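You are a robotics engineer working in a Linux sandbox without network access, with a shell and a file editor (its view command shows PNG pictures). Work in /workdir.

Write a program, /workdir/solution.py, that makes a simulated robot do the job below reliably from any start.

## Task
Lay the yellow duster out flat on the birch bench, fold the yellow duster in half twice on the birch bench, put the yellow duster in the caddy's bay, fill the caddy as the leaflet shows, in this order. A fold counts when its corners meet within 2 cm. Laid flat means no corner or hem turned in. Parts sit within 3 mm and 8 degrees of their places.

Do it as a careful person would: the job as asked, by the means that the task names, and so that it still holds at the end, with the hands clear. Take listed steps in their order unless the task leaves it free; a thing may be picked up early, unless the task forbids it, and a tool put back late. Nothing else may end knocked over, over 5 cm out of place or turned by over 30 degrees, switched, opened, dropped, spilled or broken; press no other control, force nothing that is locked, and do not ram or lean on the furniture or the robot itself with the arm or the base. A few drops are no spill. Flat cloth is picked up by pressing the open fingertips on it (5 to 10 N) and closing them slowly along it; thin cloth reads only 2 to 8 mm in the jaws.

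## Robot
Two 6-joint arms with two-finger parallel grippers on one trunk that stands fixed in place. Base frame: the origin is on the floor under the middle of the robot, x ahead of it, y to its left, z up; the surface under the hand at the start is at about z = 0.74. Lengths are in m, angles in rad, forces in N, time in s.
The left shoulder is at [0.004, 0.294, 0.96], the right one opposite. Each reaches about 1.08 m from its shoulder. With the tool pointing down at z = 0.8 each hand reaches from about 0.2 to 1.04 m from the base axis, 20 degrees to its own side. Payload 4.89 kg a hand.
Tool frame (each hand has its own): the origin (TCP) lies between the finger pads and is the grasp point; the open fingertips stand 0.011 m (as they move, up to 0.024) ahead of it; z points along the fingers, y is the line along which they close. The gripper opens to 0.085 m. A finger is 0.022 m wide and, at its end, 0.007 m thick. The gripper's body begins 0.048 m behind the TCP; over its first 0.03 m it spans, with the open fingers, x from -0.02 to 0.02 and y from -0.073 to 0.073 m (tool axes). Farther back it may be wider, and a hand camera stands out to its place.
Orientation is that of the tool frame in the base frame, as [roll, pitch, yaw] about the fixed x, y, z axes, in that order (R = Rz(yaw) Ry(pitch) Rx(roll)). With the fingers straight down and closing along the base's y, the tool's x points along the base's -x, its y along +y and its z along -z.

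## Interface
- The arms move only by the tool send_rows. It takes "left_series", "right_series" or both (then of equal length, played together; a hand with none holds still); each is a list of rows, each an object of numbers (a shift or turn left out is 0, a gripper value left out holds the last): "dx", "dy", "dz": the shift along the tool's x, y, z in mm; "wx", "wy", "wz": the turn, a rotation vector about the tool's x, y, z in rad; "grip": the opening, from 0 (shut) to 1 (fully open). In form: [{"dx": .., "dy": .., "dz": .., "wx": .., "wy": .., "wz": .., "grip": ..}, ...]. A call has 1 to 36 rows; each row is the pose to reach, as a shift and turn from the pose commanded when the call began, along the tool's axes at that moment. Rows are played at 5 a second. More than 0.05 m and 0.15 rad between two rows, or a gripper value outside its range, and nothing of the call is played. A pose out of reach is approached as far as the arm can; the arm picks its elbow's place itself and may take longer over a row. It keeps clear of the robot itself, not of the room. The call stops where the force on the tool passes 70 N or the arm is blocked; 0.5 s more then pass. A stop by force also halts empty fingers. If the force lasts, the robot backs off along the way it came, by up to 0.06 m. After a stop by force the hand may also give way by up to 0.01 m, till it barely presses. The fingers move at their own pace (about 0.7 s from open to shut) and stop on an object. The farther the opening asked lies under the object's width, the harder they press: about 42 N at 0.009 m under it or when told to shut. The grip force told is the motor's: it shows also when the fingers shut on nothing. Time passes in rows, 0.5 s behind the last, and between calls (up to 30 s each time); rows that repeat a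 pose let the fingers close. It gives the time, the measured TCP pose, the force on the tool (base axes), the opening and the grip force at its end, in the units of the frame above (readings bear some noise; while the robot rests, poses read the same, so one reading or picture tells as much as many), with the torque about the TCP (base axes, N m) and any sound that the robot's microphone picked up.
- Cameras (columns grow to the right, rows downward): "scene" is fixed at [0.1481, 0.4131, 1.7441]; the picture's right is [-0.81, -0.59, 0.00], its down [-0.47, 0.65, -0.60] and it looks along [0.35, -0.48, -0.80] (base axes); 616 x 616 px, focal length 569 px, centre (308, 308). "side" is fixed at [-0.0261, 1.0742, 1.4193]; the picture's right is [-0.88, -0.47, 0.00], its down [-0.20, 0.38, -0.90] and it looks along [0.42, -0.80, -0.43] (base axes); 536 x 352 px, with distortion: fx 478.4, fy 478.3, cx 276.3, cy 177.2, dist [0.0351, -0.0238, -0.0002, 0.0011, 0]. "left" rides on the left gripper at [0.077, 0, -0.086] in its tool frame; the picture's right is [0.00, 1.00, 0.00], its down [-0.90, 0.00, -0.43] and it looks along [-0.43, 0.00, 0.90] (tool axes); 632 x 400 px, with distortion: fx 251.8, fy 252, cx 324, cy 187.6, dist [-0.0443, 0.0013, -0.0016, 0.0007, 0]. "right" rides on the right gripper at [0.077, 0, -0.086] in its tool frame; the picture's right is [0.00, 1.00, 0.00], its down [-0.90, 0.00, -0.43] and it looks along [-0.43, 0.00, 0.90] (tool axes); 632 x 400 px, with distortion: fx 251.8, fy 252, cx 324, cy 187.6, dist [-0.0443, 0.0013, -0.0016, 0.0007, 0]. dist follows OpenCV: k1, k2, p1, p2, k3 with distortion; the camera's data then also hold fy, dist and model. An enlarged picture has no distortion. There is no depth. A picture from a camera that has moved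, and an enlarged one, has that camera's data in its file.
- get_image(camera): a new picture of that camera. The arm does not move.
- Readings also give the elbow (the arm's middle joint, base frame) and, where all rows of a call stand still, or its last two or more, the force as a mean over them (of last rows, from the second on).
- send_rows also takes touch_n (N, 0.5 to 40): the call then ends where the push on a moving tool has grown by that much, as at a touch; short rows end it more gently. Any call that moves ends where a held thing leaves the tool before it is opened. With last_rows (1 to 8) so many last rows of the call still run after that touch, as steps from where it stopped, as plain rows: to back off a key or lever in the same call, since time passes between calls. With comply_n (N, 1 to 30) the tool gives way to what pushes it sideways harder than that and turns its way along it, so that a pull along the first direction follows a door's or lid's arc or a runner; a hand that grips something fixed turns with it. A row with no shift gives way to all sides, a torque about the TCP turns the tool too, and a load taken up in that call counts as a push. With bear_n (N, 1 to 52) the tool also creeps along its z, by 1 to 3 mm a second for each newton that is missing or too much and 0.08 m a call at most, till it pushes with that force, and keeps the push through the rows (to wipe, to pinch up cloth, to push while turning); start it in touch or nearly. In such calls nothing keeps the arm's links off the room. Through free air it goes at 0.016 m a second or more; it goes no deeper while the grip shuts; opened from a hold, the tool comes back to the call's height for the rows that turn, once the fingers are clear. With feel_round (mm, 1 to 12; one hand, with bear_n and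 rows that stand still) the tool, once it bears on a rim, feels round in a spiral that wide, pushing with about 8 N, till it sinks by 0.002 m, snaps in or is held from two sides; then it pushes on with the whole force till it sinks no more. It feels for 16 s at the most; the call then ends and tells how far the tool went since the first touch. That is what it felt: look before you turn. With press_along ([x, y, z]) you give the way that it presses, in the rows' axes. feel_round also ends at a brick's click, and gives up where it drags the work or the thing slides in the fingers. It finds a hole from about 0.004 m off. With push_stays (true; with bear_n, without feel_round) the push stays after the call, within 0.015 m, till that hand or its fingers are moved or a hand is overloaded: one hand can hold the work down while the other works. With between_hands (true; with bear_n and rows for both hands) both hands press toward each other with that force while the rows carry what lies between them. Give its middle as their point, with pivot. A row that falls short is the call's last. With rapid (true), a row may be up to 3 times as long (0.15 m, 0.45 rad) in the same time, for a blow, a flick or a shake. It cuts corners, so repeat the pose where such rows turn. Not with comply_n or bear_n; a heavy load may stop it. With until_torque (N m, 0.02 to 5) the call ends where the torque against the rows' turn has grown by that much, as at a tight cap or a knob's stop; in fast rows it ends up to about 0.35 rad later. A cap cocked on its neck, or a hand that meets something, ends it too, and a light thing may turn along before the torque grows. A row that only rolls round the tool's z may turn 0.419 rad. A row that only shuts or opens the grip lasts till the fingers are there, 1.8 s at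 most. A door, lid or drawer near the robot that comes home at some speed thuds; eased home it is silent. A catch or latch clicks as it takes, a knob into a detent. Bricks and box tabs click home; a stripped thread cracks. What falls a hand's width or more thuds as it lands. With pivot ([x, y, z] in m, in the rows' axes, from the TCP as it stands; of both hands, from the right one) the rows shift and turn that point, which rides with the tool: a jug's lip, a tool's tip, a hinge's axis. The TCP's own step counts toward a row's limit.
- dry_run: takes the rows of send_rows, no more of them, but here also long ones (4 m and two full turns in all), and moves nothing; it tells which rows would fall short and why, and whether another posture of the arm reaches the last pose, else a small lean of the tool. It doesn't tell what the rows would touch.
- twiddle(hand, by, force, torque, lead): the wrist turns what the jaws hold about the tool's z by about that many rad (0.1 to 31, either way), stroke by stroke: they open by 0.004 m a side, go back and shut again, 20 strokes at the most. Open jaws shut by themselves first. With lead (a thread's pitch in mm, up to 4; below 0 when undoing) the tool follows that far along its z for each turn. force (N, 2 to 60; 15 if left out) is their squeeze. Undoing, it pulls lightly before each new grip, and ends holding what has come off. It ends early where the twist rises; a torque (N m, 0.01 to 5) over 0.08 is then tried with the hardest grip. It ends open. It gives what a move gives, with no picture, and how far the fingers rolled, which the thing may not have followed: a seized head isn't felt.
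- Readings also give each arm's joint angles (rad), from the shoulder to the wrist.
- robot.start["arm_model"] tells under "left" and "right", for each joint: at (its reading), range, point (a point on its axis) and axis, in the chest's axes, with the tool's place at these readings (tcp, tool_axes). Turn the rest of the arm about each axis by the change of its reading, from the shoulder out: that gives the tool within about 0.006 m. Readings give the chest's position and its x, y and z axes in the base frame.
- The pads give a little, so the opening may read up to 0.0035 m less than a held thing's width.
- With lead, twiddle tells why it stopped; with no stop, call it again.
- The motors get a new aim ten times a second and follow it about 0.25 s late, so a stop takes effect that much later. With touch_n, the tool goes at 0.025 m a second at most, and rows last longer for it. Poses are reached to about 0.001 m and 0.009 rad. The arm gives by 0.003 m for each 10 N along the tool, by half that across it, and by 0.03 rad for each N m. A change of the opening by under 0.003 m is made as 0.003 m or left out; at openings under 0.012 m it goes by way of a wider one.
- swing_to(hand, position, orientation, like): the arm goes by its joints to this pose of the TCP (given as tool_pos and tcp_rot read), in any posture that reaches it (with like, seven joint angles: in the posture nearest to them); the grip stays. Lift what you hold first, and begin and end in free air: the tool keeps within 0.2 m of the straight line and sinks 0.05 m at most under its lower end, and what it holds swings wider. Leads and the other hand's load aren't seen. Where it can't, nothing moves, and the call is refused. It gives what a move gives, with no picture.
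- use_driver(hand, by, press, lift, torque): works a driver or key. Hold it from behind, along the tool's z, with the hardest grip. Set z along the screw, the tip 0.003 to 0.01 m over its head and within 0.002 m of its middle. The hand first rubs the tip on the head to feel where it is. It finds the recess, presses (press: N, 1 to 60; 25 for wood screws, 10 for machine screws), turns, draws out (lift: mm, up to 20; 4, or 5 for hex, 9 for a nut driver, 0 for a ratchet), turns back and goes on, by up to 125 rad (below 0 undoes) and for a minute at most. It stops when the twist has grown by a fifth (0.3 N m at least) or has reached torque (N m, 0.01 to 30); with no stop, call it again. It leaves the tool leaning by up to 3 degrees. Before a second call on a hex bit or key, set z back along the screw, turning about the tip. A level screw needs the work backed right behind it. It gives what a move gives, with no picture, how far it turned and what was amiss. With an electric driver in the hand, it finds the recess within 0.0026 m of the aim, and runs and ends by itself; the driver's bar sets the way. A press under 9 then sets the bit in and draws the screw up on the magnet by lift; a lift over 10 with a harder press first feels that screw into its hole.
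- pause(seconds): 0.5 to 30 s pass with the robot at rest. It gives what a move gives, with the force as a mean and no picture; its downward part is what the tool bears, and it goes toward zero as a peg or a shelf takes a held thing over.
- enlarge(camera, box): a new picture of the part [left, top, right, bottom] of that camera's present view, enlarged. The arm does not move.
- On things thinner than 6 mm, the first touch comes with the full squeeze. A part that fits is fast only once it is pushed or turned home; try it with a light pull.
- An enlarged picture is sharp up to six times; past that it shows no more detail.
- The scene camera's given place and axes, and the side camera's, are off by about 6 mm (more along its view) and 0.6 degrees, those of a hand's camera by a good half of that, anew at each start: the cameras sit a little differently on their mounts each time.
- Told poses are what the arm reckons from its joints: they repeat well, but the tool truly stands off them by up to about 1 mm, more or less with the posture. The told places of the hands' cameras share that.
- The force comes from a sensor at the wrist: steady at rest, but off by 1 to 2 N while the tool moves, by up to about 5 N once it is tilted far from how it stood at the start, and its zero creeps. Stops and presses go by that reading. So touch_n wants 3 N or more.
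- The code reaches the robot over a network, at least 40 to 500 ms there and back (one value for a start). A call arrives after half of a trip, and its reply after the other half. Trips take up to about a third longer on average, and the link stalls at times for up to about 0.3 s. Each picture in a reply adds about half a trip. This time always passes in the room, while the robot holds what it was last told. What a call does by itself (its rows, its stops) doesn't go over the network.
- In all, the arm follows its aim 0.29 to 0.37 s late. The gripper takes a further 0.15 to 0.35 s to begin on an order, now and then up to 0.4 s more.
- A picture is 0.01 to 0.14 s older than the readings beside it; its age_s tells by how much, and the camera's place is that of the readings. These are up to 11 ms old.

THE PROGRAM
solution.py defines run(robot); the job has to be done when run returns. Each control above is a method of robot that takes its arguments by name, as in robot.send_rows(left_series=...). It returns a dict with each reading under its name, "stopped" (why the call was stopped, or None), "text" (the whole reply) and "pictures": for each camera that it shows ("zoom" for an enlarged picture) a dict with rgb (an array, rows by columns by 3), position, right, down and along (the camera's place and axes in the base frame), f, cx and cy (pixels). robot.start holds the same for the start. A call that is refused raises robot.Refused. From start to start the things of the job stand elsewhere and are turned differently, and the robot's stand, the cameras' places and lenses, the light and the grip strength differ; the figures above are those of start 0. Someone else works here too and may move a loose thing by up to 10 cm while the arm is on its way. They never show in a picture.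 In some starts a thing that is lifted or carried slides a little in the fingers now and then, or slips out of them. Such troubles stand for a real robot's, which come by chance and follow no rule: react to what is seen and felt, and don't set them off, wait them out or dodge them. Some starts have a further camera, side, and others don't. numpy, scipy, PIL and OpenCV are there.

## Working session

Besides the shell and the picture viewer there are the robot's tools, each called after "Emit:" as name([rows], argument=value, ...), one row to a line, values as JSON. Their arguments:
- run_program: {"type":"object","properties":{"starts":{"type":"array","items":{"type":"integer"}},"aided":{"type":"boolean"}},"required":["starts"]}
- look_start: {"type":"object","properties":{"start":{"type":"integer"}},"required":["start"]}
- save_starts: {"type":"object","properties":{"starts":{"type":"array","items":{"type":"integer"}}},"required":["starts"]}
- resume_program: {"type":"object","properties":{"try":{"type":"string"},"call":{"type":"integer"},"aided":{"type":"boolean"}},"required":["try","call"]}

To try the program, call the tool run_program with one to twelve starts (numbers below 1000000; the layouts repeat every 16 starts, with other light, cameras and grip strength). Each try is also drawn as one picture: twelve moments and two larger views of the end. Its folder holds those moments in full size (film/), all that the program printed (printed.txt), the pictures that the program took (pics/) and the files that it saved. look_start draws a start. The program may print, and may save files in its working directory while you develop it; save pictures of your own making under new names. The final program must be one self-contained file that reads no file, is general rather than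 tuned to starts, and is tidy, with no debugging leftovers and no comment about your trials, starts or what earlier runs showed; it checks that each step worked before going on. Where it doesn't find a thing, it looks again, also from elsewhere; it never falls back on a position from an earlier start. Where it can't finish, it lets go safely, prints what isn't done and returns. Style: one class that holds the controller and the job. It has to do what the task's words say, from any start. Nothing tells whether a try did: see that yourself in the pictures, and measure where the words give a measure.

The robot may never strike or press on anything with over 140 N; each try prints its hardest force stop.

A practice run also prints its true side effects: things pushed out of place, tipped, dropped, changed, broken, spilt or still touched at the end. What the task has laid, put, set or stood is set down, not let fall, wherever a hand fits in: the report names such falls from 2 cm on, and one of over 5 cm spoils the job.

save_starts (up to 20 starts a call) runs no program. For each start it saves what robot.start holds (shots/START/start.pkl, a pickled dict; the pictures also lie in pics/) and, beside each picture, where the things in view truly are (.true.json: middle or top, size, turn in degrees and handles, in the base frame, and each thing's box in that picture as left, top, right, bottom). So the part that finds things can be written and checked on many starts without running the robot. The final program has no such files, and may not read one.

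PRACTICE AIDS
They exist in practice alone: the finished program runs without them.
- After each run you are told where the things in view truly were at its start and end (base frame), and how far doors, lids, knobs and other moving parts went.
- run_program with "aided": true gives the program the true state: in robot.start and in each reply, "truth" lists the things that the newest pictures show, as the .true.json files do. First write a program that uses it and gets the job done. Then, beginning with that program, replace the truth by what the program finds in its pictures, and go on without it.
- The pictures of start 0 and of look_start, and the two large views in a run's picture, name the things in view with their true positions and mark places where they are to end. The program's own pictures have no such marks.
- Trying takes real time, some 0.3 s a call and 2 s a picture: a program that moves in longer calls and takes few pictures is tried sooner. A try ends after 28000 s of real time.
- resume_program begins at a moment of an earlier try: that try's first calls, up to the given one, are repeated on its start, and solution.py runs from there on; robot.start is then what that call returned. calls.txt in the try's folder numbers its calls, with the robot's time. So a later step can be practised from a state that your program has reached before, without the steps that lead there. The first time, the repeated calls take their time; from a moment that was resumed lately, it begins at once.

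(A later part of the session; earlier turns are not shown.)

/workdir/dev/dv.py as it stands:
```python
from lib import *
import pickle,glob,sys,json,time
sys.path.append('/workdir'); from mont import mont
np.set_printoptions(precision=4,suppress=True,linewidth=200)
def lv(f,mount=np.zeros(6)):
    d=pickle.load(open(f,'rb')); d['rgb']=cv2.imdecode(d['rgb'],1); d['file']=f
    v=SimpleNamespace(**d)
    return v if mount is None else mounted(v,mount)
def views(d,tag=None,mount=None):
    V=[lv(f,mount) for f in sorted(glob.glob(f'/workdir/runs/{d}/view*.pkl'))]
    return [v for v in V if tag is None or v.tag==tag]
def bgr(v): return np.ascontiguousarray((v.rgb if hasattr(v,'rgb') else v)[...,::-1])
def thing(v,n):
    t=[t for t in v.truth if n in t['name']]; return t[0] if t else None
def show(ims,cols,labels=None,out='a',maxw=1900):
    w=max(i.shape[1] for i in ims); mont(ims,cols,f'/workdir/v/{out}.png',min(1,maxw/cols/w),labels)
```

```bash
cd /workdir/dev; cat src/00_head.py src/10_geom.py src/50_ctl.py src/55_room.py src/90_run.py
```

```text
"""Lay out and fold a duster, put it in a caddy, and fill the caddy with bottles, jars and brushes.

A hand's pose is the vector [x, y, z, yaw, lean x, lean y]: the tool points down, is turned by
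yaw about the vertical (at 0 its camera is on the robot's side) and then leans so that the
fingers point along the horizontal vector 'lean', by that vector's length in rad.
"""
import functools
import itertools
import re
from types import SimpleNamespace

import cv2
import numpy as np
from scipy import ndimage, optimize, spatial
from scipy.spatial.transform import Rotation

BENCH = 0.74                       # height of the bench top
BENCH_SIZE = (0.81, 1.31)
SHELF = (0.6, 0.55)                # its front edge, behind and above the front edge of the bench
HANDS = ("left", "right")
OPEN = 0.085
DOWN = np.diag([-1.0, 1.0, -1.0])
UP = np.array([0.0, 0.0, 1.0])


# ---------------------------------------------------------------- geometry

def unit(v):
    v = np.asarray(v, float)
    return v / np.maximum(np.linalg.norm(v, axis=-1, keepdims=True), 1e-12)


def length(v):
    return np.linalg.norm(v, axis=-1)


def wrap(angle):
    return (angle + np.pi) % (2 * np.pi) - np.pi


def heading(v):
    v = np.asarray(v)
    return np.arctan2(v[..., 1], v[..., 0])


def way(angle):
    """The horizontal unit vector with this heading."""
    return np.stack([np.cos(angle), np.sin(angle)], -1)


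def across(v):
    """A horizontal vector turned a quarter turn to the left."""
    v = np.asarray(v)
    return np.stack([-v[..., 1], v[..., 0]], -1)


def turned(v, angle):
    v = np.asarray(v, float)
    return v * np.cos(angle) + across(v) * np.sin(angle)


def at_height(xy, z):
    xy = np.asarray(xy, float)[..., :2]
    return np.concatenate([xy, np.broadcast_to(np.asarray(z, float)[..., None], xy.shape[:-1] + (1,))], -1)


def box_round(middle, half):
    """The corners of an upright box."""
    return middle + np.array(list(itertools.product((-1, 1), repeat=3))) * half


def pose_of(place, yaw=0.0, lean=(0.0, 0.0)):
    return np.array([*place, yaw, *lean], float)


def raised(pose, by, along=UP):
    return pose + np.concatenate([by * along, np.zeros(3)])


def axes_of(pose):
    """The tool's axes (as columns) at a pose, or at each of many."""
    pose = np.asarray(pose, float)
    flat = pose.reshape(-1, 6)
    swing = Rotation.from_rotvec(np.stack([flat[:, 5], -flat[:, 4], 0 * flat[:, 4]], 1))
    twist = Rotation.from_rotvec(flat[:, 3:4] * UP)
    return ((swing * twist).as_matrix() @ DOWN).reshape(pose.shape[:-1] + (3, 3))


def lean_along(direction):
    return unit(direction[:2]) * np.arccos(np.clip(-direction[2], -1, 1))


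def pose_from(place, axes):
    lean = lean_along(axes[:, 2])
    twist = Rotation.from_rotvec([-lean[1], lean[0], 0]).as_matrix() @ axes @ DOWN
    return pose_of(place, heading(twist[:, 0]), lean)


def tip_reach(opening):
    """How far the fingertips stand ahead of the TCP at this opening."""
    return np.sqrt(0.0575 ** 2 - (opening / 2 - 0.0055) ** 2) - 0.033


def tip_pose(tip, yaw, lean, opening):
    """The pose that has the middle of the fingertips at this place."""
    pose = pose_of(tip, yaw, lean)
    pose[:3] -= tip_reach(opening) * axes_of(pose)[:, 2]
    return pose


def hand_balls(opening):
    """Balls (x, y, z, radius in the tool frame) that cover the gripper and its camera."""
    half, tip = opening / 2, tip_reach(opening)
    balls = [(0, 0, -0.092, 0.040), (0, 0, -0.125, 0.042), (0.05, 0, -0.112, 0.018)]
    balls += [(0.082 + dx, dy, -0.098 + dx * 0.48, 0.019) for dx in (-0.011, 0.011) for dy in (-0.011, 0.011)]
    for side in (-1, 1):
        balls += [(x, side * (half + 0.0037), tip - z, 0.0037)
                  for x in (-0.0075, 0, 0.0075) for z in (0.0037, 0.010, 0.017, 0.025, 0.033)]
        balls += [(x, side * (half + y), tip - z, r) for x in (-0.007, 0.007)
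                  for y, z, r in ((0.006, 0.030, 0.006), (0.009, 0.039, 0.008), (0.018, 0.048, 0.009),
                                  (0.024, 0.058, 0.008))]
        balls += [(0, side * (0.045 + half * 0.35), -0.062, 0.016), (0, side * (0.012 + half / 2), -0.058, 0.02)]
    return np.array(balls)


def arm_balls(shoulder, poses):
    """Balls that cover the arm at each pose, their radii, and how far each pose is within reach.

    The arm is solved in the posture that it starts in, with the elbow up.
    """
    side = np.sign(shoulder[1])
    axes = axes_of(poses)
    along = axes[:, :, 2]
    wrist = poses[:, :3] - 0.242 * along
    span = length(wrist[:, :2] - shoulder[:2])
    pan = heading(wrist[:, :2] - shoulder[:2]) + side * np.arcsin(np.minimum(0.134 / span, 1))
    ahead = at_height(way(pan), 0.0)
    inward = -side * np.cross(UP, ahead)
    link = unit(np.cross(along, -side * inward))
    knuckle = wrist - 0.1 * link
    out, up = np.sum((knuckle - shoulder) * ahead, 1), knuckle[:, 2] - shoulder[2]
    reach = np.hypot(out, up)
    rise = np.arctan2(up, out) + np.arccos(np.clip((0.425 ** 2 + reach ** 2 - 0.392 ** 2) / (0.85 * reach), -1, 1))
    elbow = shoulder + 0.425 * (np.cos(rise)[:, None] * ahead + np.sin(rise)[:, None] * UP)
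    forearm_end = knuckle - 0.134 * inward
    roll = np.arctan2(np.sum(np.cross(link, axes[:, :, 0]) * along, 1), -np.sum(link * axes[:, :, 0], 1))
    within = np.min([0.812 - reach, reach - 0.162 + 0.65 * np.minimum(up, 0), out - 0.07, span - 0.19,
                     knuckle[:, 0] - 0.11, (2.98 - np.abs(roll)) * 0.1], 0)
    capsules = [(shoulder + 0.04 * inward, shoulder + 0.16 * inward, 0.062, 3),
                (shoulder + 0.138 * inward, elbow + 0.138 * inward, 0.052, 8),
                (elbow + 0.15 * inward, elbow + 0.02 * inward, 0.06, 3),
                (elbow + 0.007 * inward, forearm_end + 0.007 * inward, 0.041, 10),
                (forearm_end - 0.013 * inward, knuckle, 0.042, 5),
                (knuckle - 0.02 * link, wrist, 0.042, 4),
                (wrist - 0.02 * along, wrist + 0.09 * along, 0.043, 4)]
    centres = np.stack([a + (b - a) * t for a, b, _, n in capsules for t in np.linspace(0, 1, n)], 1)
    return centres, np.array([r for _, _, r, n in capsules for _ in range(n)]), within


def box_gap(points, centre, yaw, half):
    """Distance of points from a box that is turned about the vertical."""
    offset = points - centre
    local = np.concatenate([turned(offset[..., :2], -yaw), offset[..., 2:]], -1)
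    beyond = np.abs(local) - half
    return length(np.maximum(beyond, 0)) + np.minimum(beyond.max(-1), 0)


def hull_gap(points, faces):
    """Distance of points from a convex body, by the planes of its faces."""
    return (points @ faces[:, :3].T + faces[:, 3]).max(-1)


def cylinder_gap(points, foot, axis, height, radius):
    offset = points - foot
    up = offset @ axis
    beyond = np.stack([length(offset - up[..., None] * axis) - radius, np.abs(up - height / 2) - height / 2], -1)
    return length(np.maximum(beyond, 0)) + np.minimum(beyond.max(-1), 0)


class CaddyJob:
    """Controls the two arms and does the job with them."""

    def __init__(self, robot):
        self.robot = robot
        self.reading = dict(robot.start)
        chest = np.array(self.reading["chest axes"]).T
        self.shoulder = {hand: self.reading["chest position"] + chest @ robot.start["arm_model"][hand]["point"][0]
                         for hand in HANDS}
        self.aim = {hand: self.measured(hand) for hand in HANDS}
        self.aim_known = dict.fromkeys(HANDS, True)
        self.opening = dict.fromkeys(HANDS, OPEN)
        self.mount = {hand: np.zeros(6) for hand in HANDS}
        self.wood = dict.fromkeys(HANDS)
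        self.corner = None          # the bench's near right corner
        self.caddy = None           # x, y and yaw
        self.board = None           # x, y and yaw
        self.duster = None          # x and y of its middle
        self.spine = 0.0            # the heading from its middle to its last fold
        self.blocks = {}            # hulls round the things that stay where they are
        self.parts = [SimpleNamespace(paint=paint, kind=kind, socket=socket, foot=None, axis=UP, seated=False, tried=[])
                      for paint, kind, socket in PARTS]
        self.load = None            # the part in the right hand, with its foot and axis in the tool frame

    # ------------------------------------------------------------ moving

    def measured(self, hand):
        axes = Rotation.from_euler("xyz", self.reading[hand + "_tcp_rot"]).as_matrix()
        return self.unwound(hand, pose_from(self.reading[hand + "_tool_pos"], axes))

    def force(self, hand):
        return np.array(self.reading[hand + "_contact_force"])

    def width(self, hand):
        return self.reading[hand + "_grip_width"]

    def off_by(self, goals):
        return max(length(self.measured(hand)[:3] - goal[:3]) for hand, goal in goals.items())

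    def pan(self, hand, wrist):
        """The heading of the arm when its wrist is over this place."""
        out = wrist[..., :2] - self.shoulder[hand][:2]
        return heading(out) + np.sign(self.shoulder[hand][1]) * np.arcsin(np.minimum(0.134 / length(out), 1))

    def unwound(self, hand, poses):
        """The same poses, with yaw counted from the middle of the wrist's range."""
        poses = np.array(poses, float)
        pan = self.pan(hand, poses[..., :3] - 0.242 * axes_of(poses)[..., 2])
        poses[..., 3] = pan + wrap(poses[..., 3] - pan)
        return poses

    def play(self, rows, grips=None, **options):
        """Send each hand through its poses, one a row; tells why the robot stopped early, if it did.

        Cloth that leaves the fingers is no reason to stop.
        """
        first, count = 0, len(next(iter(rows.values())))
        while first < count:
            series = {}
            for hand, poses in rows.items():
                poses = np.asarray(poses)[first:first + 36]
                axes = axes_of(self.aim[hand])
                steps = np.hstack([(poses[:, :3] - self.aim[hand][:3]) @ axes * 1000,
                                   Rotation.from_matrix(axes.T @ axes_of(poses)).as_rotvec()])
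                series[hand + "_series"] = [dict(zip(("dx", "dy", "dz", "wx", "wy", "wz"), step))
                                            for step in steps.tolist()]
                if grips is not None:
                    for row, opening in zip(series[hand + "_series"], grips[first:first + 36]):
                        row["grip"] = float(np.clip(opening / OPEN, 0, 1))
                        self.opening[hand] = opening
                self.aim[hand] = poses[-1].copy()
            reply = self.robot.send_rows(**series, **options)
            self.reading.update(reply)
            for hand in rows:
                cut_short = reply["stopped"] or "bear_n" in options or hand + " hand out of reach" in reply["text"]
                if cut_short or not self.aim_known[hand]:
                    self.aim[hand] = self.measured(hand)
                    self.aim_known[hand] = not cut_short and length(self.force(hand)) < 3
            slip = re.search(r"row (\d+).*left the tool", reply["stopped"] or "")
            if reply["stopped"] and (self.load or not slip):
                return reply["stopped"]
            first += int(slip[1]) if slip else 36
        return None

    def rows_through(self, goals, speed, starts=None):
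        """Rows that lead each hand through its waypoints, all in step, easing in and out."""
        ways = {hand: np.vstack([(starts or self.aim)[hand], poses]) for hand, poses in goals.items()}
        for points in ways.values():
            points[:, 3] = np.unwrap(points[:, 3])
        legs = [np.diff(points, axis=0) for points in ways.values()]
        spans = np.max([np.maximum(length(leg[:, :3]) / speed, (np.abs(leg[:, 3]) + length(leg[:, 4:])) / 0.72)
                        for leg in legs], 0) + 1e-6
        knots = np.concatenate([[0], np.cumsum(spans)])
        count = int(np.ceil(knots[-1] * 5))
        pace = np.array([0.5] + [1.0] * (count - 1) + [0.5]) if count > 2 else np.ones(count)
        times = np.cumsum(pace) / pace.sum() * knots[-1]
        return {hand: np.stack([np.interp(times, knots, column) for column in points.T], 1)
                for hand, points in ways.items()}

    def move(self, goals, speed=0.24, grip=None, **options):
        rows = self.rows_through(goals, speed)
        count = len(next(iter(rows.values())))
        return self.play(rows, None if grip is None else [grip] * count, **options)

    def set_grip(self, hands, openings, **options):
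        """Work the fingers through these openings while the hands stand still."""
        return self.play({hand: [self.aim[hand]] * len(openings) for hand in hands}, openings, **options)

    # ------------------------------------------------------------ looking

    def look(self, hand, at=None):
        """A picture from a hand's camera; given points, an enlarged one that just shows them."""
        if at is None:
            picture = self.robot.get_image(camera=hand)["pictures"][hand]
        else:
            whole = self.camera_of(hand)
            pixels = project(whole, at)
            size = np.array(whole.rgb.shape[1::-1])
            low, high = pixels.min(0), pixels.max(0)
            half = size / 2 * np.clip(np.max((high - low) / size), 1 / 6, 1)
            middle = np.clip((low + high) / 2, half, size - half)
            box = np.round([*(middle - half), *(middle + half)]).astype(int).tolist()
            picture = self.robot.enlarge(camera=hand, box=box)["pictures"]["zoom"]
        view = mounted(view_from(picture), self.mount[hand])
        view.wood, view.clear = self.wood[hand], clear_of_fingers(view, self.measured(hand), self.width(hand))
        return view

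    def camera_of(self, hand, pose=None):
        """The hand's camera as it would stand at a pose."""
        view, start = view_from(self.robot.start["pictures"][hand]), self.robot.start
        first = Rotation.from_euler("xyz", start[hand + "_tcp_rot"]).as_matrix()
        pose = self.aim[hand] if pose is None else pose
        change = axes_of(pose) @ first.T
        view.told_eye = pose[:3] + change @ (view.told_eye - start[hand + "_tool_pos"])
        view.told_axes = view.told_axes @ change.T
        return mounted(view, self.mount[hand])

    @staticmethod
    def viewpoint(target, distance, yaw, slant=(0.0, 0.0)):
        """The pose that has the target in the clear part of the picture, seen along a slant from above."""
        axes = axes_of(pose_of(target, yaw, slant))
        axes = axes @ Rotation.from_rotvec([0, 0.2, 0]).as_matrix()
        sight = axes_of(pose_of(target, yaw, slant))[:, 2]
        return pose_from(target - distance * sight - axes @ [0.077, 0, -0.086], axes)

    # ------------------------------------------------------------ keeping clear

    def balls(self, hand, poses, opening):
        """Centres and radii of balls that cover a hand, its load and its arm at each pose, and the reserve of reach."""
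        poses, own = np.atleast_2d(poses), hand_balls(opening)
        if self.load and hand == "right":
            kind = self.load.part.kind
            heights = np.arange(0.6 * kind.radius, kind.height, 0.008)[:, None]
            own = np.vstack([own, np.hstack([self.load.foot + heights * self.load.axis, 0 * heights + kind.radius])])
        centres, radii, within = arm_balls(self.shoulder[hand], poses)
        placed = poses[:, None, :3] + own[:, :3] @ axes_of(poses).transpose(0, 2, 1)
        return np.concatenate([placed, centres], 1), np.concatenate([own[:, 3], radii]), within

    def room_gap(self, points, but=None):
        """How far points are from the walls, the shelf and the things on the bench, but for one part."""
        x, y, z = np.moveaxis(points - at_height(self.corner, BENCH), -1, 0)
        gaps = [y, BENCH_SIZE[0] - x, np.maximum(SHELF[0] - x, SHELF[1] - z)]
        gaps += [hull_gap(points, hull.equations) for hull in self.blocks.values()]
        if self.caddy is not None:
            gaps.append(np.maximum(box_gap(points, at_height(self.caddy, BENCH), self.caddy[2], [*CADDY_HALF, CADDY_TOP - BENCH]),
                                   -box_gap(points, on_caddy(self.caddy, BAY_MIDDLE, BENCH), self.caddy[2], [*BAY_HALF, 1])))
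        if self.board is not None:
            gaps.append(box_gap(points, at_height(self.board, BENCH), self.board[2], [*BOARD_HALF, BOARD_TOP - BENCH]))
            gaps.append(box_gap(points, on_caddy(self.board, HOLDER[0], BOARD_TOP), self.board[2], HOLDER[1]))
        gaps += [cylinder_gap(points, part.foot, part.axis, part.kind.height, max(part.kind.radius, 0.009))
                 for part in self.parts if part.foot is not None and part is not but]
        return np.min(gaps, 0)

    def gaps(self, hand, poses, opening, but=None):
        """For each pose and each ball of the hand and arm, its gap to the room; below zero where out of reach."""
        centres, radii, within = self.balls(hand, poses, opening)
        gaps = self.room_gap(centres, but)
        gaps = np.where(radii > 0.01, np.minimum(gaps, centres[..., 2] - BENCH), gaps) - radii
        return np.where(within[:, None] > 0, gaps, within[:, None] - 0.1)

    def clearance(self, hand, poses, opening, but=None):
        return self.gaps(hand, poses, opening, but).min(1)

    def apart(self, left, right, opening, crosswise=False):
        """The gap between the two arms at pairs of poses, or at every left pose with every right one."""
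        (a, a_radii, _), (b, b_radii, _) = self.balls("left", left, opening), self.balls("right", right, opening)
        for radii in (a_radii, b_radii):
            radii[-37:] += [0.015] * 34 + [0.004] * 3          # the arms' housings have corners that the balls miss
        in_a, in_b = ((radii > 0.007) | (np.arange(len(radii)) % 7 == 0) for radii in (a_radii, b_radii))
        a, b, both = a[:, in_a], b[:, in_b], a_radii[in_a, None] + b_radii[in_b]

        def gaps(one, other):
            squares = np.sum(one ** 2, -1)[..., None] + np.sum(other ** 2, -1)[..., None, :]
            return (np.sqrt(np.abs(squares - 2 * one @ np.swapaxes(other, -1, -2))) - both).min((-1, -2))

        return np.array([gaps(one, b) for one in a]) if crosswise else gaps(a, b)

    def leeway(self, rows, opening, but=None):
        """For each row, the least gap to the room and between the arms; a hand without rows stands still."""
        left, right = (rows.get(hand, self.aim[hand]) for hand in HANDS)
        return np.min([self.apart(left, right, opening),
                       *(self.clearance(hand, poses, opening, but) for hand, poses in rows.items())], 0)

    def legs_to(self, goals, opening, margin=0.014):
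        """The stops (up, across, down) of the lowest clear way from where the hands are to their goals."""
        ends = {hand: self.unwound(hand, [self.aim[hand], goal]) for hand, goal in goals.items()}
        lowest = min(poses[:, 2].min() for poses in ends.values())
        at_ends = self.leeway(ends, opening) - 0.002
        detours = itertools.product([0, *np.arange(lowest + 0.02, 1.0, 0.02), 1.03, 1.12], (0, -0.08, 0.08, -0.16, 0.2))
        ways = []
        for height, aside in sorted(detours, key=lambda detour: max(detour[0], lowest) + 2 * abs(detour[1])):
            stops = {}
            for hand, (first, last) in ends.items():
                middle = raised((first + last) / 2, aside, np.array([-0.5, np.sign(self.shoulder[hand][1]), 0]))
                stops[hand] = np.array([first, middle, last, last])
                stops[hand][:3, 2] = np.maximum(stops[hand][:3, 2], height)
            rows = self.rows_through(stops, 0.06)
            run = np.cumsum(np.max([length(np.diff(poses[:, :4], axis=0, prepend=poses[:1, :4]) * (1, 1, 1, 0.05))
                                    for poses in rows.values()], 0))
            needed = np.minimum(margin, np.minimum(at_ends[0] + 0.08 * run, at_ends[1] + 0.08 * (run[-1] - run)))
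            gaps = self.leeway(rows, opening)
            ways.append((np.min(gaps - needed), gaps.min(), stops))
            if ways[-1][0] >= 0:
                break
        spare, gap, stops = max(ways, key=lambda tried: tried[0])
        if spare < 0 and gap < min(0.002, *at_ends):
            raise RuntimeError("there is no clear way for the arm")
        return [{hand: poses[leg] for hand, poses in stops.items()} for leg in ([0], [1, 2], [3])]

    def travel(self, goals, grip=None):
        """Bring hands to their goals through free air, by a detour where the straight way isn't clear."""
        rows, starts = {hand: [] for hand in goals}, self.aim
        for leg in self.legs_to(goals, max(map(self.width, goals)) if grip is None else grip):
            for hand, poses in self.rows_through(leg, 0.24, starts).items():
                rows[hand] += [*poses, poses[-1]]
            starts = {hand: poses[-1] for hand, poses in leg.items()}
        stopped = self.play(rows, None if grip is None else [grip] * len(rows[hand]))
        if not stopped and self.off_by(goals) > 0.004:
            self.log('OFF', self.off_by(goals))
            self.aim.update({hand: self.measured(hand) for hand in goals})
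            stopped = self.move(goals, 0.06)
        if stopped or self.off_by(goals) > 0.01:
            raise RuntimeError(f"the arm didn't get to its goal: {stopped or 'out of reach'}")

    def parked(self, hand):
        return pose_of((0.38, 0.36 * np.sign(self.shoulder[hand][1]), 1.04))

    def face(self, hand, target, distance, slant=(0.0, 0.0), yaw=0.0):
        """Bring a hand's camera before a target, as nearly from this side as there is room; the other hand gives way."""
        other = HANDS[hand == "left"]
        if length(self.aim[other][:3] - self.parked(other)[:3]) > 0.02:
            self.travel({other: self.parked(other)})
        shifts = plan_grid((-0.6, -0.6), (0.61, 0.61), 0.1).reshape(-1, 2)
        for shift in shifts[np.argsort(length(shifts))]:
            goal = {hand: self.viewpoint(target, distance, yaw, slant + shift)}
            if self.leeway(goal, OPEN).min() > 0.025:
                return self.travel(goal, None if self.load else OPEN)
        raise RuntimeError("the camera can't be brought into place")

    def look_round(self, hand, target, half, distance, slants):
        """Enlarged views of a box round the target, along each of these slants."""
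        views = []
        for slant in slants:
            self.face(hand, target, distance, np.array(slant))
            views.append(self.look(hand, box_round(target, half)))
        return views

    # ------------------------------------------------------------ the survey

    def survey(self):
        """Look over the bench from high up, and find the things on it and the errors of the hands' cameras."""
        views = {hand: [] for hand in HANDS}
        for x, sides, slant in ((0.46, (0.5, -0.36), 0.0), (0.76, (0.42, -0.2), 0.4)):
            self.move({hand: self.viewpoint(at_height((x, y), BENCH), 0.55, 0, (slant, 0)) for hand, y in zip(HANDS, sides)})
            for hand in HANDS:
                views[hand].append(self.look(hand))
        self.move({"left": self.viewpoint(at_height((0.5, 0.06), BENCH), 0.52, 0), "right": self.parked("right")})
        views["left"].append(self.look("left"))
        for hand in HANDS:
            self.wood[hand] = wood_tone(views[hand])
            for view in views[hand]:
                view.wood = self.wood[hand]
        views = views["left"] + views["right"]
        self.corner = find_corner(views)
        self.duster = self.corner + (0.22, 0.9)
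        hulls = {"leaflet": find_leaflet(views, self.corner), "shirt": find_shirt(views, self.corner)}
        self.blocks = {name: hull for name, hull in hulls.items() if hull}
        self.find_caddy("left")
        for hand in HANDS:
            self.calibrate(hand)

    def find_caddy(self, hand):
        """Search the bench for the caddy, beginning where it was last seen."""
        places = [self.corner + (0.22, y) for y in (0.68, 0.45, 0.9)]
        for near in places if self.caddy is None else [self.caddy[:2], *places]:
            for slant in ((0, 0), (0.2, -0.3)):
                view, = self.look_round(hand, at_height(near, CADDY_TOP), (0.22, 0.24, 0), 0.48, [slant])
                caddy, count = search_caddy(view, near - 0.26, near + 0.26)
                if count > 3.5:
                    return self.put_caddy(caddy)
        raise RuntimeError("the caddy isn't to be seen")

    def put_caddy(self, caddy):
        """Note the caddy's pose, and with it those of the parts in it."""
        self.caddy = caddy
        for part in self.parts:
            if part.seated:
                part.foot, part.axis = on_caddy(caddy, part.socket, SOCKET_FLOOR), UP

    def sight_caddy(self, view, tolerance=0.0006):
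        """The view with the numbers and pixel places of the caddy's dots in it, or None if it shows too few."""
        caddy = self.caddy
        for _ in range(2):
            numbers, pixels = sight_dots(view, caddy)
            if len(numbers) >= 3:
                caddy, _, miss = fit_caddy([(view, numbers, pixels)], caddy)
                if miss < tolerance:
                    self.put_caddy(caddy)
                    return view, numbers, pixels
            middle = on_caddy(self.caddy, DOT_PLACES.mean(0))[:2]
            caddy = search_caddy(view, middle - 0.17, middle + 0.17)[0]
        return None

    def calibrate(self, hand):
        """Find how the hand's camera sits on its mount, from views of the caddy's dots with the hand turned."""
        side = np.sign(self.shoulder[hand][1])
        for _ in range(3):
            sightings = []
            for yaw, slant in ((0, (0, 0)), (1.5, (0.2, -0.2 * side)), (-1.5, (0.2, -0.2 * side))):
                middle = on_caddy(self.caddy, DOT_PLACES.mean(0))
                self.face(hand, middle, 0.27, np.array(slant), yaw - 0.4 * side)
                sightings.append(self.sight_caddy(self.look(hand, box_round(middle, (0.11, 0.11, 0))), 0.003))
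            if all(sightings):
                caddy, mount, miss = fit_caddy(sightings, self.caddy, self.mount[hand])
                self.log('cal', hand, caddy, mount, miss, [len(s[1]) for s in sightings])
                if miss < 0.0005:
                    self.mount[hand] = mount
                    return self.put_caddy(caddy)
            self.find_caddy(hand)
        raise RuntimeError("the caddy can't be measured")


def run(robot):
    CaddyJob(robot).run()
```

```bash
cd /workdir/dev; cat t12.py t17.py vc.py vf.py sm.py; cat queue.txt
```

```text
from dv import *
import os
exec(open('devlib.py').read())
class R:
    Refused=Exception
    def __init__(s,k):
        s.start=pickle.load(open(f'/workdir/shots/{k%16}/start.pkl','rb')); T={}
        for f in glob.glob(f'/workdir/shots/{k%16}/pics/*.true.json'):
            J=json.load(open(f)); J=J if isinstance(J,list) else [v for v in J.values() if isinstance(v,list)][0]
            for t in J: T[t['name']]=t
        s.start['truth']=list(T.values())
def fake(mid,yaw,a,b):
    c=mid+turned(np.array([(-a,-b),(a,-b),(a,b),(-a,b)])/2,yaw)
    o=np.vstack([np.linspace(p,q,int(length(q-p)/STRIDE),endpoint=False) for p,q in zip(c,np.roll(c,-1,0))])
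    return SimpleNamespace(outline=o,thickness=np.full(len(o),.002))
if __name__=='__main__':
  for k in map(int,sys.argv[1:]):
    j=Dev(R(k)); j.log=lambda *a:0
    try: j.true_room()
    except Exception as e: print(k,'no truth',e); continue
    j.variant='E'; j.aim={h:j.parked(h) for h in HANDS}; out=[]; got=[]
    def carry(p,*a): got.append(p); j.spine=p.drag; out.append('n%d c%.1f e%.2f s%s'%(len(p.pinches),p.cost,p.end[0]-j.corner[0],list(p.splays.values())))
    j.carry=carry
    mid,yaw=np.array([j.corner[0]+.16,j.lane(.3,.295)]),0
    def T(f,*a):
        t=time.time()
        try: f(*a)
        except RuntimeError as e: out.append('FAIL')
        out[-1]+=' t%.0f'%(time.time()-t)
    F=fake(mid,yaw,.275,.275); n=len(F.outline)//4
    import lib
    for side in (0,1,2):
        lib.find_hems=lambda d:[(1,side*n,(side+1)*n)]; o=j.plan_carry; j.plan_carry=lambda h,e:o(h,e) if len(h)==2 else None
        T(j.spread,F,0); j.plan_carry=o
    T(j.fold,F,0,0); p=got[-1]
    T(j.fold,fake(p.end[:2]-.058*way(p.drag),p.drag,.14,.28),0,1); p=got[-1]
    print(k,j.corner,'lane',(mid-j.corner).round(2),'|',' | '.join(out))
from vc import *
exec(open('devlib.py').read())
def at(d,tag):
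    W=[w for t,w,n in states(d) if t==tag][0]
    R=SimpleNamespace(start=pickle.load(open(f'/workdir/runs/{d}/start.pkl','rb')),Refused=Exception)
    j=Dev(R); j.log=lambda *a:0; j.note=lambda **k:0; j.restore(W[-1].state); j.aim={'left':W[-1].pose,'right':j.parked('right')}
    c=j.duster; g=plan_grid(c-.22,c+.22,.001)
    return j,trace_duster(W[-4:],g,BENCH),W
if __name__=='__main__':
  for d,tag,f in (('023_start109','it0',0),('023_start111','it3',0),('023_start110','it7',0),('023_start104','it6',1)):
    j,D,W=at(d,tag); got=[]; j.carry=lambda p,*a:got.append(p)
    j.fold(D,0,1) if f else j.spread(D,0)
    p=got[0]; rows=j.rows_through(p.lift,.14,p.pinches); print(d,p.first,p.splays,p.gap,p.pinches)
    for i in range(0,len(rows['left']),1):
        (a,ar,_),(b,br,_)=j.balls('left',rows['left'][i],.005),j.balls('right',rows['right'][i],.005)
        G=length(a[0][:,None]-b[0])-ar[:,None]-br; n=len(ar)-37; k=np.unravel_index(G.argmin(),G.shape)
        print(' %d:%.0f(%d,%d) arms %.0f'%(i+1,G.min()*1000,k[0]-n,k[1]-n,G[n:,n:].min()*1000),end='')
        if i>10: break
    print()
from dv import *
import os
def states(d):
    V=views(d); out=[]
    for v in V: v.__dict__.update(vars(mounted(v,v.mount)))
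    for tag in sorted({v.tag for v in V if v.tag[:2] in('it','fo')},key=lambda t:[v.tag for v in V].index(t)):
        W=[v for v in V if v.tag==tag]; f=W[-1].file.replace('view','note')
        out.append((tag,W,pickle.load(open(f,'rb')) if os.path.exists(f) else None))
    return out
def draw(W,note,half=0.19,hems=False):
    t=thing(W[0],'duster'); c=np.array(t['centre'][:2]); g=plan_grid(c-half,c+half,0.001)
    v=W[0]; im=bgr(sample(v.rgb,project(v,at_height(g,0.742))))[::-1,::-1].copy()
    P=lambda p:tuple(np.round((c+half-np.array(p[:2]))*1000-1).astype(int)[::-1])
    try:
        D=trace_duster(W[-4:],g,0.74); o,s=D.outline,D.thickness; im=bgr(sample(W[1].rgb,project(W[1],at_height(g,0.742))))[::-1,::-1].copy() if 0 else im
        for p,e in zip(o,s): cv2.circle(im,P(p),1,(0,255,0) if e<0.0025 else (255,255,0) if e<0.0045 else (255,0,0) if e<0.0085 else (0,0,255),-1)
        if hems: note=dict(hem=find_hems(D)[0][1],pinches={})
    except Exception as e: print(e)
    for k,p in enumerate(t['own_corners']):
        cv2.circle(im,P(p),5,(255,255,255) if p[2]<0.744 else (255,0,255),1); cv2.putText(im,str(k),tuple(np.array(P(p))+6),0,0.45,(255,255,255),1)
    if note:
        if 'hem' in note: cv2.line(im,P(note['hem'][0][0]),P(note['hem'][1][0]),(0,0,0),1)
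        for h,p in note['pinches'].items():
            q=p[:3]+0.022*axes_of(p)[:,2]; y=axes_of(p)[:,1]*0.02; cv2.line(im,P(q-y),P(q+y),(0,0,0),3); cv2.putText(im,h[0],P(q),0,0.5,(0,255,255),1)
    return im,t['lies_open']
if __name__=='__main__':
    ims=[];lab=[]
    for d in sys.argv[2:]:
        last=None
        for tag,W,note in states(d):
            t=thing(W[0],'duster')
            if not t: continue
            last=t['own_corners']
            im,o=draw(W,note); ims.append(im); lab.append(f'{d} {tag} {o}')
    show(ims,int(sys.argv[1]),lab)
from vc import *
# vf.py COLS run[:tag]... : first (top) view rectified and one slanted zoom of each state
ims=[];lab=[]
for a in sys.argv[2:]:
    d=glob.glob('/workdir/runs/%s*'%a.split(':')[0])[0].split('/')[-1]
    for tag,W,note in states(d):
        if ':' in a and tag not in a.split(':')[1:]: continue
        im,o=draw(W,note); ims.append(im[:380,:380]); lab.append(f'{d} {tag} {o}')
        for v in (W[-4],W[-2]):
            ims.append(cv2.resize(bgr(v),(600,380))); lab.append('')
rows=[np.hstack(ims[i:i+3]) for i in range(0,len(ims),3)]
show(rows,int(sys.argv[1]),lab[::3])
import sys,glob,re
for d in sorted(glob.glob('/workdir/runs/%s_*'%sys.argv[1]),key=lambda d:int(d.split('start')[1])):
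    out=[d.split('/')[-1][9:]]
    for l in open(d+'/log.txt'):
        if 'VARIANT' in l: out.append(l.split('VARIANT')[1].strip()+':')
        elif 'SHAPE' in l: m=re.search(r'stage (\d).*open ([\d.]+)',l); out.append((m[2][1:] if m[2][0]=='0' else m[2])+('/s'+m[1] if m[1]!='0' else '') if m else '?')
        elif '] plan' in l: out.append('E' if l.strip().endswith('5') else 'r')
        elif 'pinched' in l:
            w=[float(x)*1000 for x in re.findall(r'-?\d\.\d+',l.split('pinched')[1])]; n=len(w)//2
            if 'None' not in l or min(w[n:])<.7 or max(w[n:])>5.5: out.append('(%s)'%','.join('%.0f'%x for x in w))
        elif '  !' in l: out.append('!'+re.sub(r".*\['",'',l).strip()[:int(sys.argv[2]) if len(sys.argv)>2 else 60].replace('stopped in row','row').replace('the held thing left the tool','LOST'))
        elif 'Error' in l: out.append(l.strip()[:120])
    print(' '.join(out))
0:E-,A 1:S1,B 2:E-o,C 3:S2,A 4:E-,B 5:S2Eo,A 7:S1o,C 8:E-o,B 10:S2E,C 13:E-o,A 14:S2o,B 15:S1E,A
```

```bash
cd /workdir/dev; python sm.py 025; python vc.py 5 025_start2 025_start10; cat dv.py; ls /workdir/runs/025_start2 | head -80
```

```text
0 E- A: .29 E .55 E .70 E .68 E (2,10,2,9) .93 E .83 E !row 4 (left hand): LOST;  (0,2,0,2) .82 r !right hand out of reach, approached as far as the arm can: r !right hand out of reach, approached as far as the arm can: r .63 E .65
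1 S1 B: .28 r .56 r (6,8,2,6) .65 r .74 r (2,9,2,9) .85 r .88 r (3,10,3,10) .88 r .92 r .84
2 E-o C: .28 E (2,8,2,7) .83 r !row 6 (right hand): LOST; (2,7,2,0) .84 r .86 E 1.00 r (2,8,2,8) !row 6 (right hand): LOST; .33/s1 r (7,2,6,2) .31 r .39 E .86
3 S2 A: .25 r .44 r !right hand out of reach, approached as far as the arm can: r .54 r .63 r !row 5 (right hand): LOST; (2,0,2,0) .65 r !right hand out of reach, approached as far as the arm can: r .65 r .69 r !right hand out of reach, approached as far as the arm can: r .64 r !right hand out of reach, approached as far as the arm can: r .62
4 E- B: .23 r .29 r .31 E .60 r .78 E .61 r .81 E .43 E .66
5 S2Eo A: .29 E (10,2,10,2) .69 r !row 9 (left hand): LOST;  (44,36,38,36) .67 r !right hand out of reach, approached as far as the arm can: r .62 E .62 r .76 E .71 r !right hand out of reach, approached as far as the arm can: r .76 E .65
7 S1o C: .32 r (9,2,9,2) .72 r (7,6,7,2) .66 r .90 r !right hand out of reach, approached as far as the arm can: r .90 r .83 r .73 r .63 r !row 20 (left hand): LOST; .68
8 E-o B: .27 E (10,3,10,3) .52 E (10,3,10,3) .54 r .78 r .59 E .62 E (9,2,9,2) .75 E (9,2,9,2) !row 10 (left hand): LOST; .48 r !row 4 (left hand): LOST;  (0,2,0,2) .46
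10 S2E C: .29 E .62 E .77 E (9,2,9,2) .98 r .52/s1 r raise RuntimeError(f"the arm didn't get to its goal: {stopped or 'out of reach'}") RuntimeError: the arm didn't get to its goal: out of reach
13 E-o A: .31 r !row 11 (left hand): LOST; (26,27,26,26) !row 5 (right hand): LOST; .30 E !row 5 (right hand): LOST; (3,0,3,0) .33 E .36 r .49 r .63 r .59 E .56 r .27
14 S2o B: .29 r (9,4,10,2) .65 r !row 8 (left hand): the arm was blocked (arm near  raise RuntimeError(f"the arms were stopped: {stopped}") RuntimeError: the arms were stopped: stopped in row 8 (left hand): the arm was blocked (arm near the other arm); the com
15 S1E A: .29 E (10,2,10,2) .77 E .84 E .79 E .87 E .87 E .86 r .95 r .52/s1
from lib import *
import pickle,glob,sys,json,time
sys.path.append('/workdir'); from mont import mont
np.set_printoptions(precision=4,suppress=True,linewidth=200)
def lv(f,mount=np.zeros(6)):
    d=pickle.load(open(f,'rb')); d['rgb']=cv2.imdecode(d['rgb'],1); d['file']=f
    v=SimpleNamespace(**d)
    return v if mount is None else mounted(v,mount)
def views(d,tag=None,mount=None):
    V=[lv(f,mount) for f in sorted(glob.glob(f'/workdir/runs/{d}/view*.pkl'))]
    return [v for v in V if tag is None or v.tag==tag]
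def bgr(v): return np.ascontiguousarray((v.rgb if hasattr(v,'rgb') else v)[...,::-1])
def thing(v,n):
    t=[t for t in v.truth if n in t['name']]; return t[0] if t else None
def show(ims,cols,labels=None,out='a',maxw=1900):
    w=max(i.shape[1] for i in ims); mont(ims,cols,f'/workdir/v/{out}.png',min(1,maxw/cols/w),labels)
calls.txt
film
film.png
log.txt
note006.pkl
note012.pkl
note018.pkl
note024.pkl
note030.pkl
note036.pkl
note042.pkl
note048.pkl
pics
printed.txt
solution.py
start.pkl
view001.pkl
view002.pkl
view003.pkl
view004.pkl
view005.pkl
view006.pkl
view007.pkl
view008.pkl
view009.pkl
view010.pkl
view011.pkl
view012.pkl
view013.pkl
view014.pkl
view015.pkl
view016.pkl
view017.pkl
view018.pkl
view019.pkl
view020.pkl
view021.pkl
view022.pkl
view023.pkl
view024.pkl
view025.pkl
view026.pkl
view027.pkl
view028.pkl
view029.pkl
view030.pkl
view031.pkl
view032.pkl
view033.pkl
view034.pkl
view035.pkl
view036.pkl
view037.pkl
view038.pkl
view039.pkl
view040.pkl
view041.pkl
view042.pkl
view043.pkl
view044.pkl
view045.pkl
view046.pkl
view047.pkl
view048.pkl
view049.pkl
view050.pkl
view051.pkl
view052.pkl
view053.pkl
view054.pkl
```

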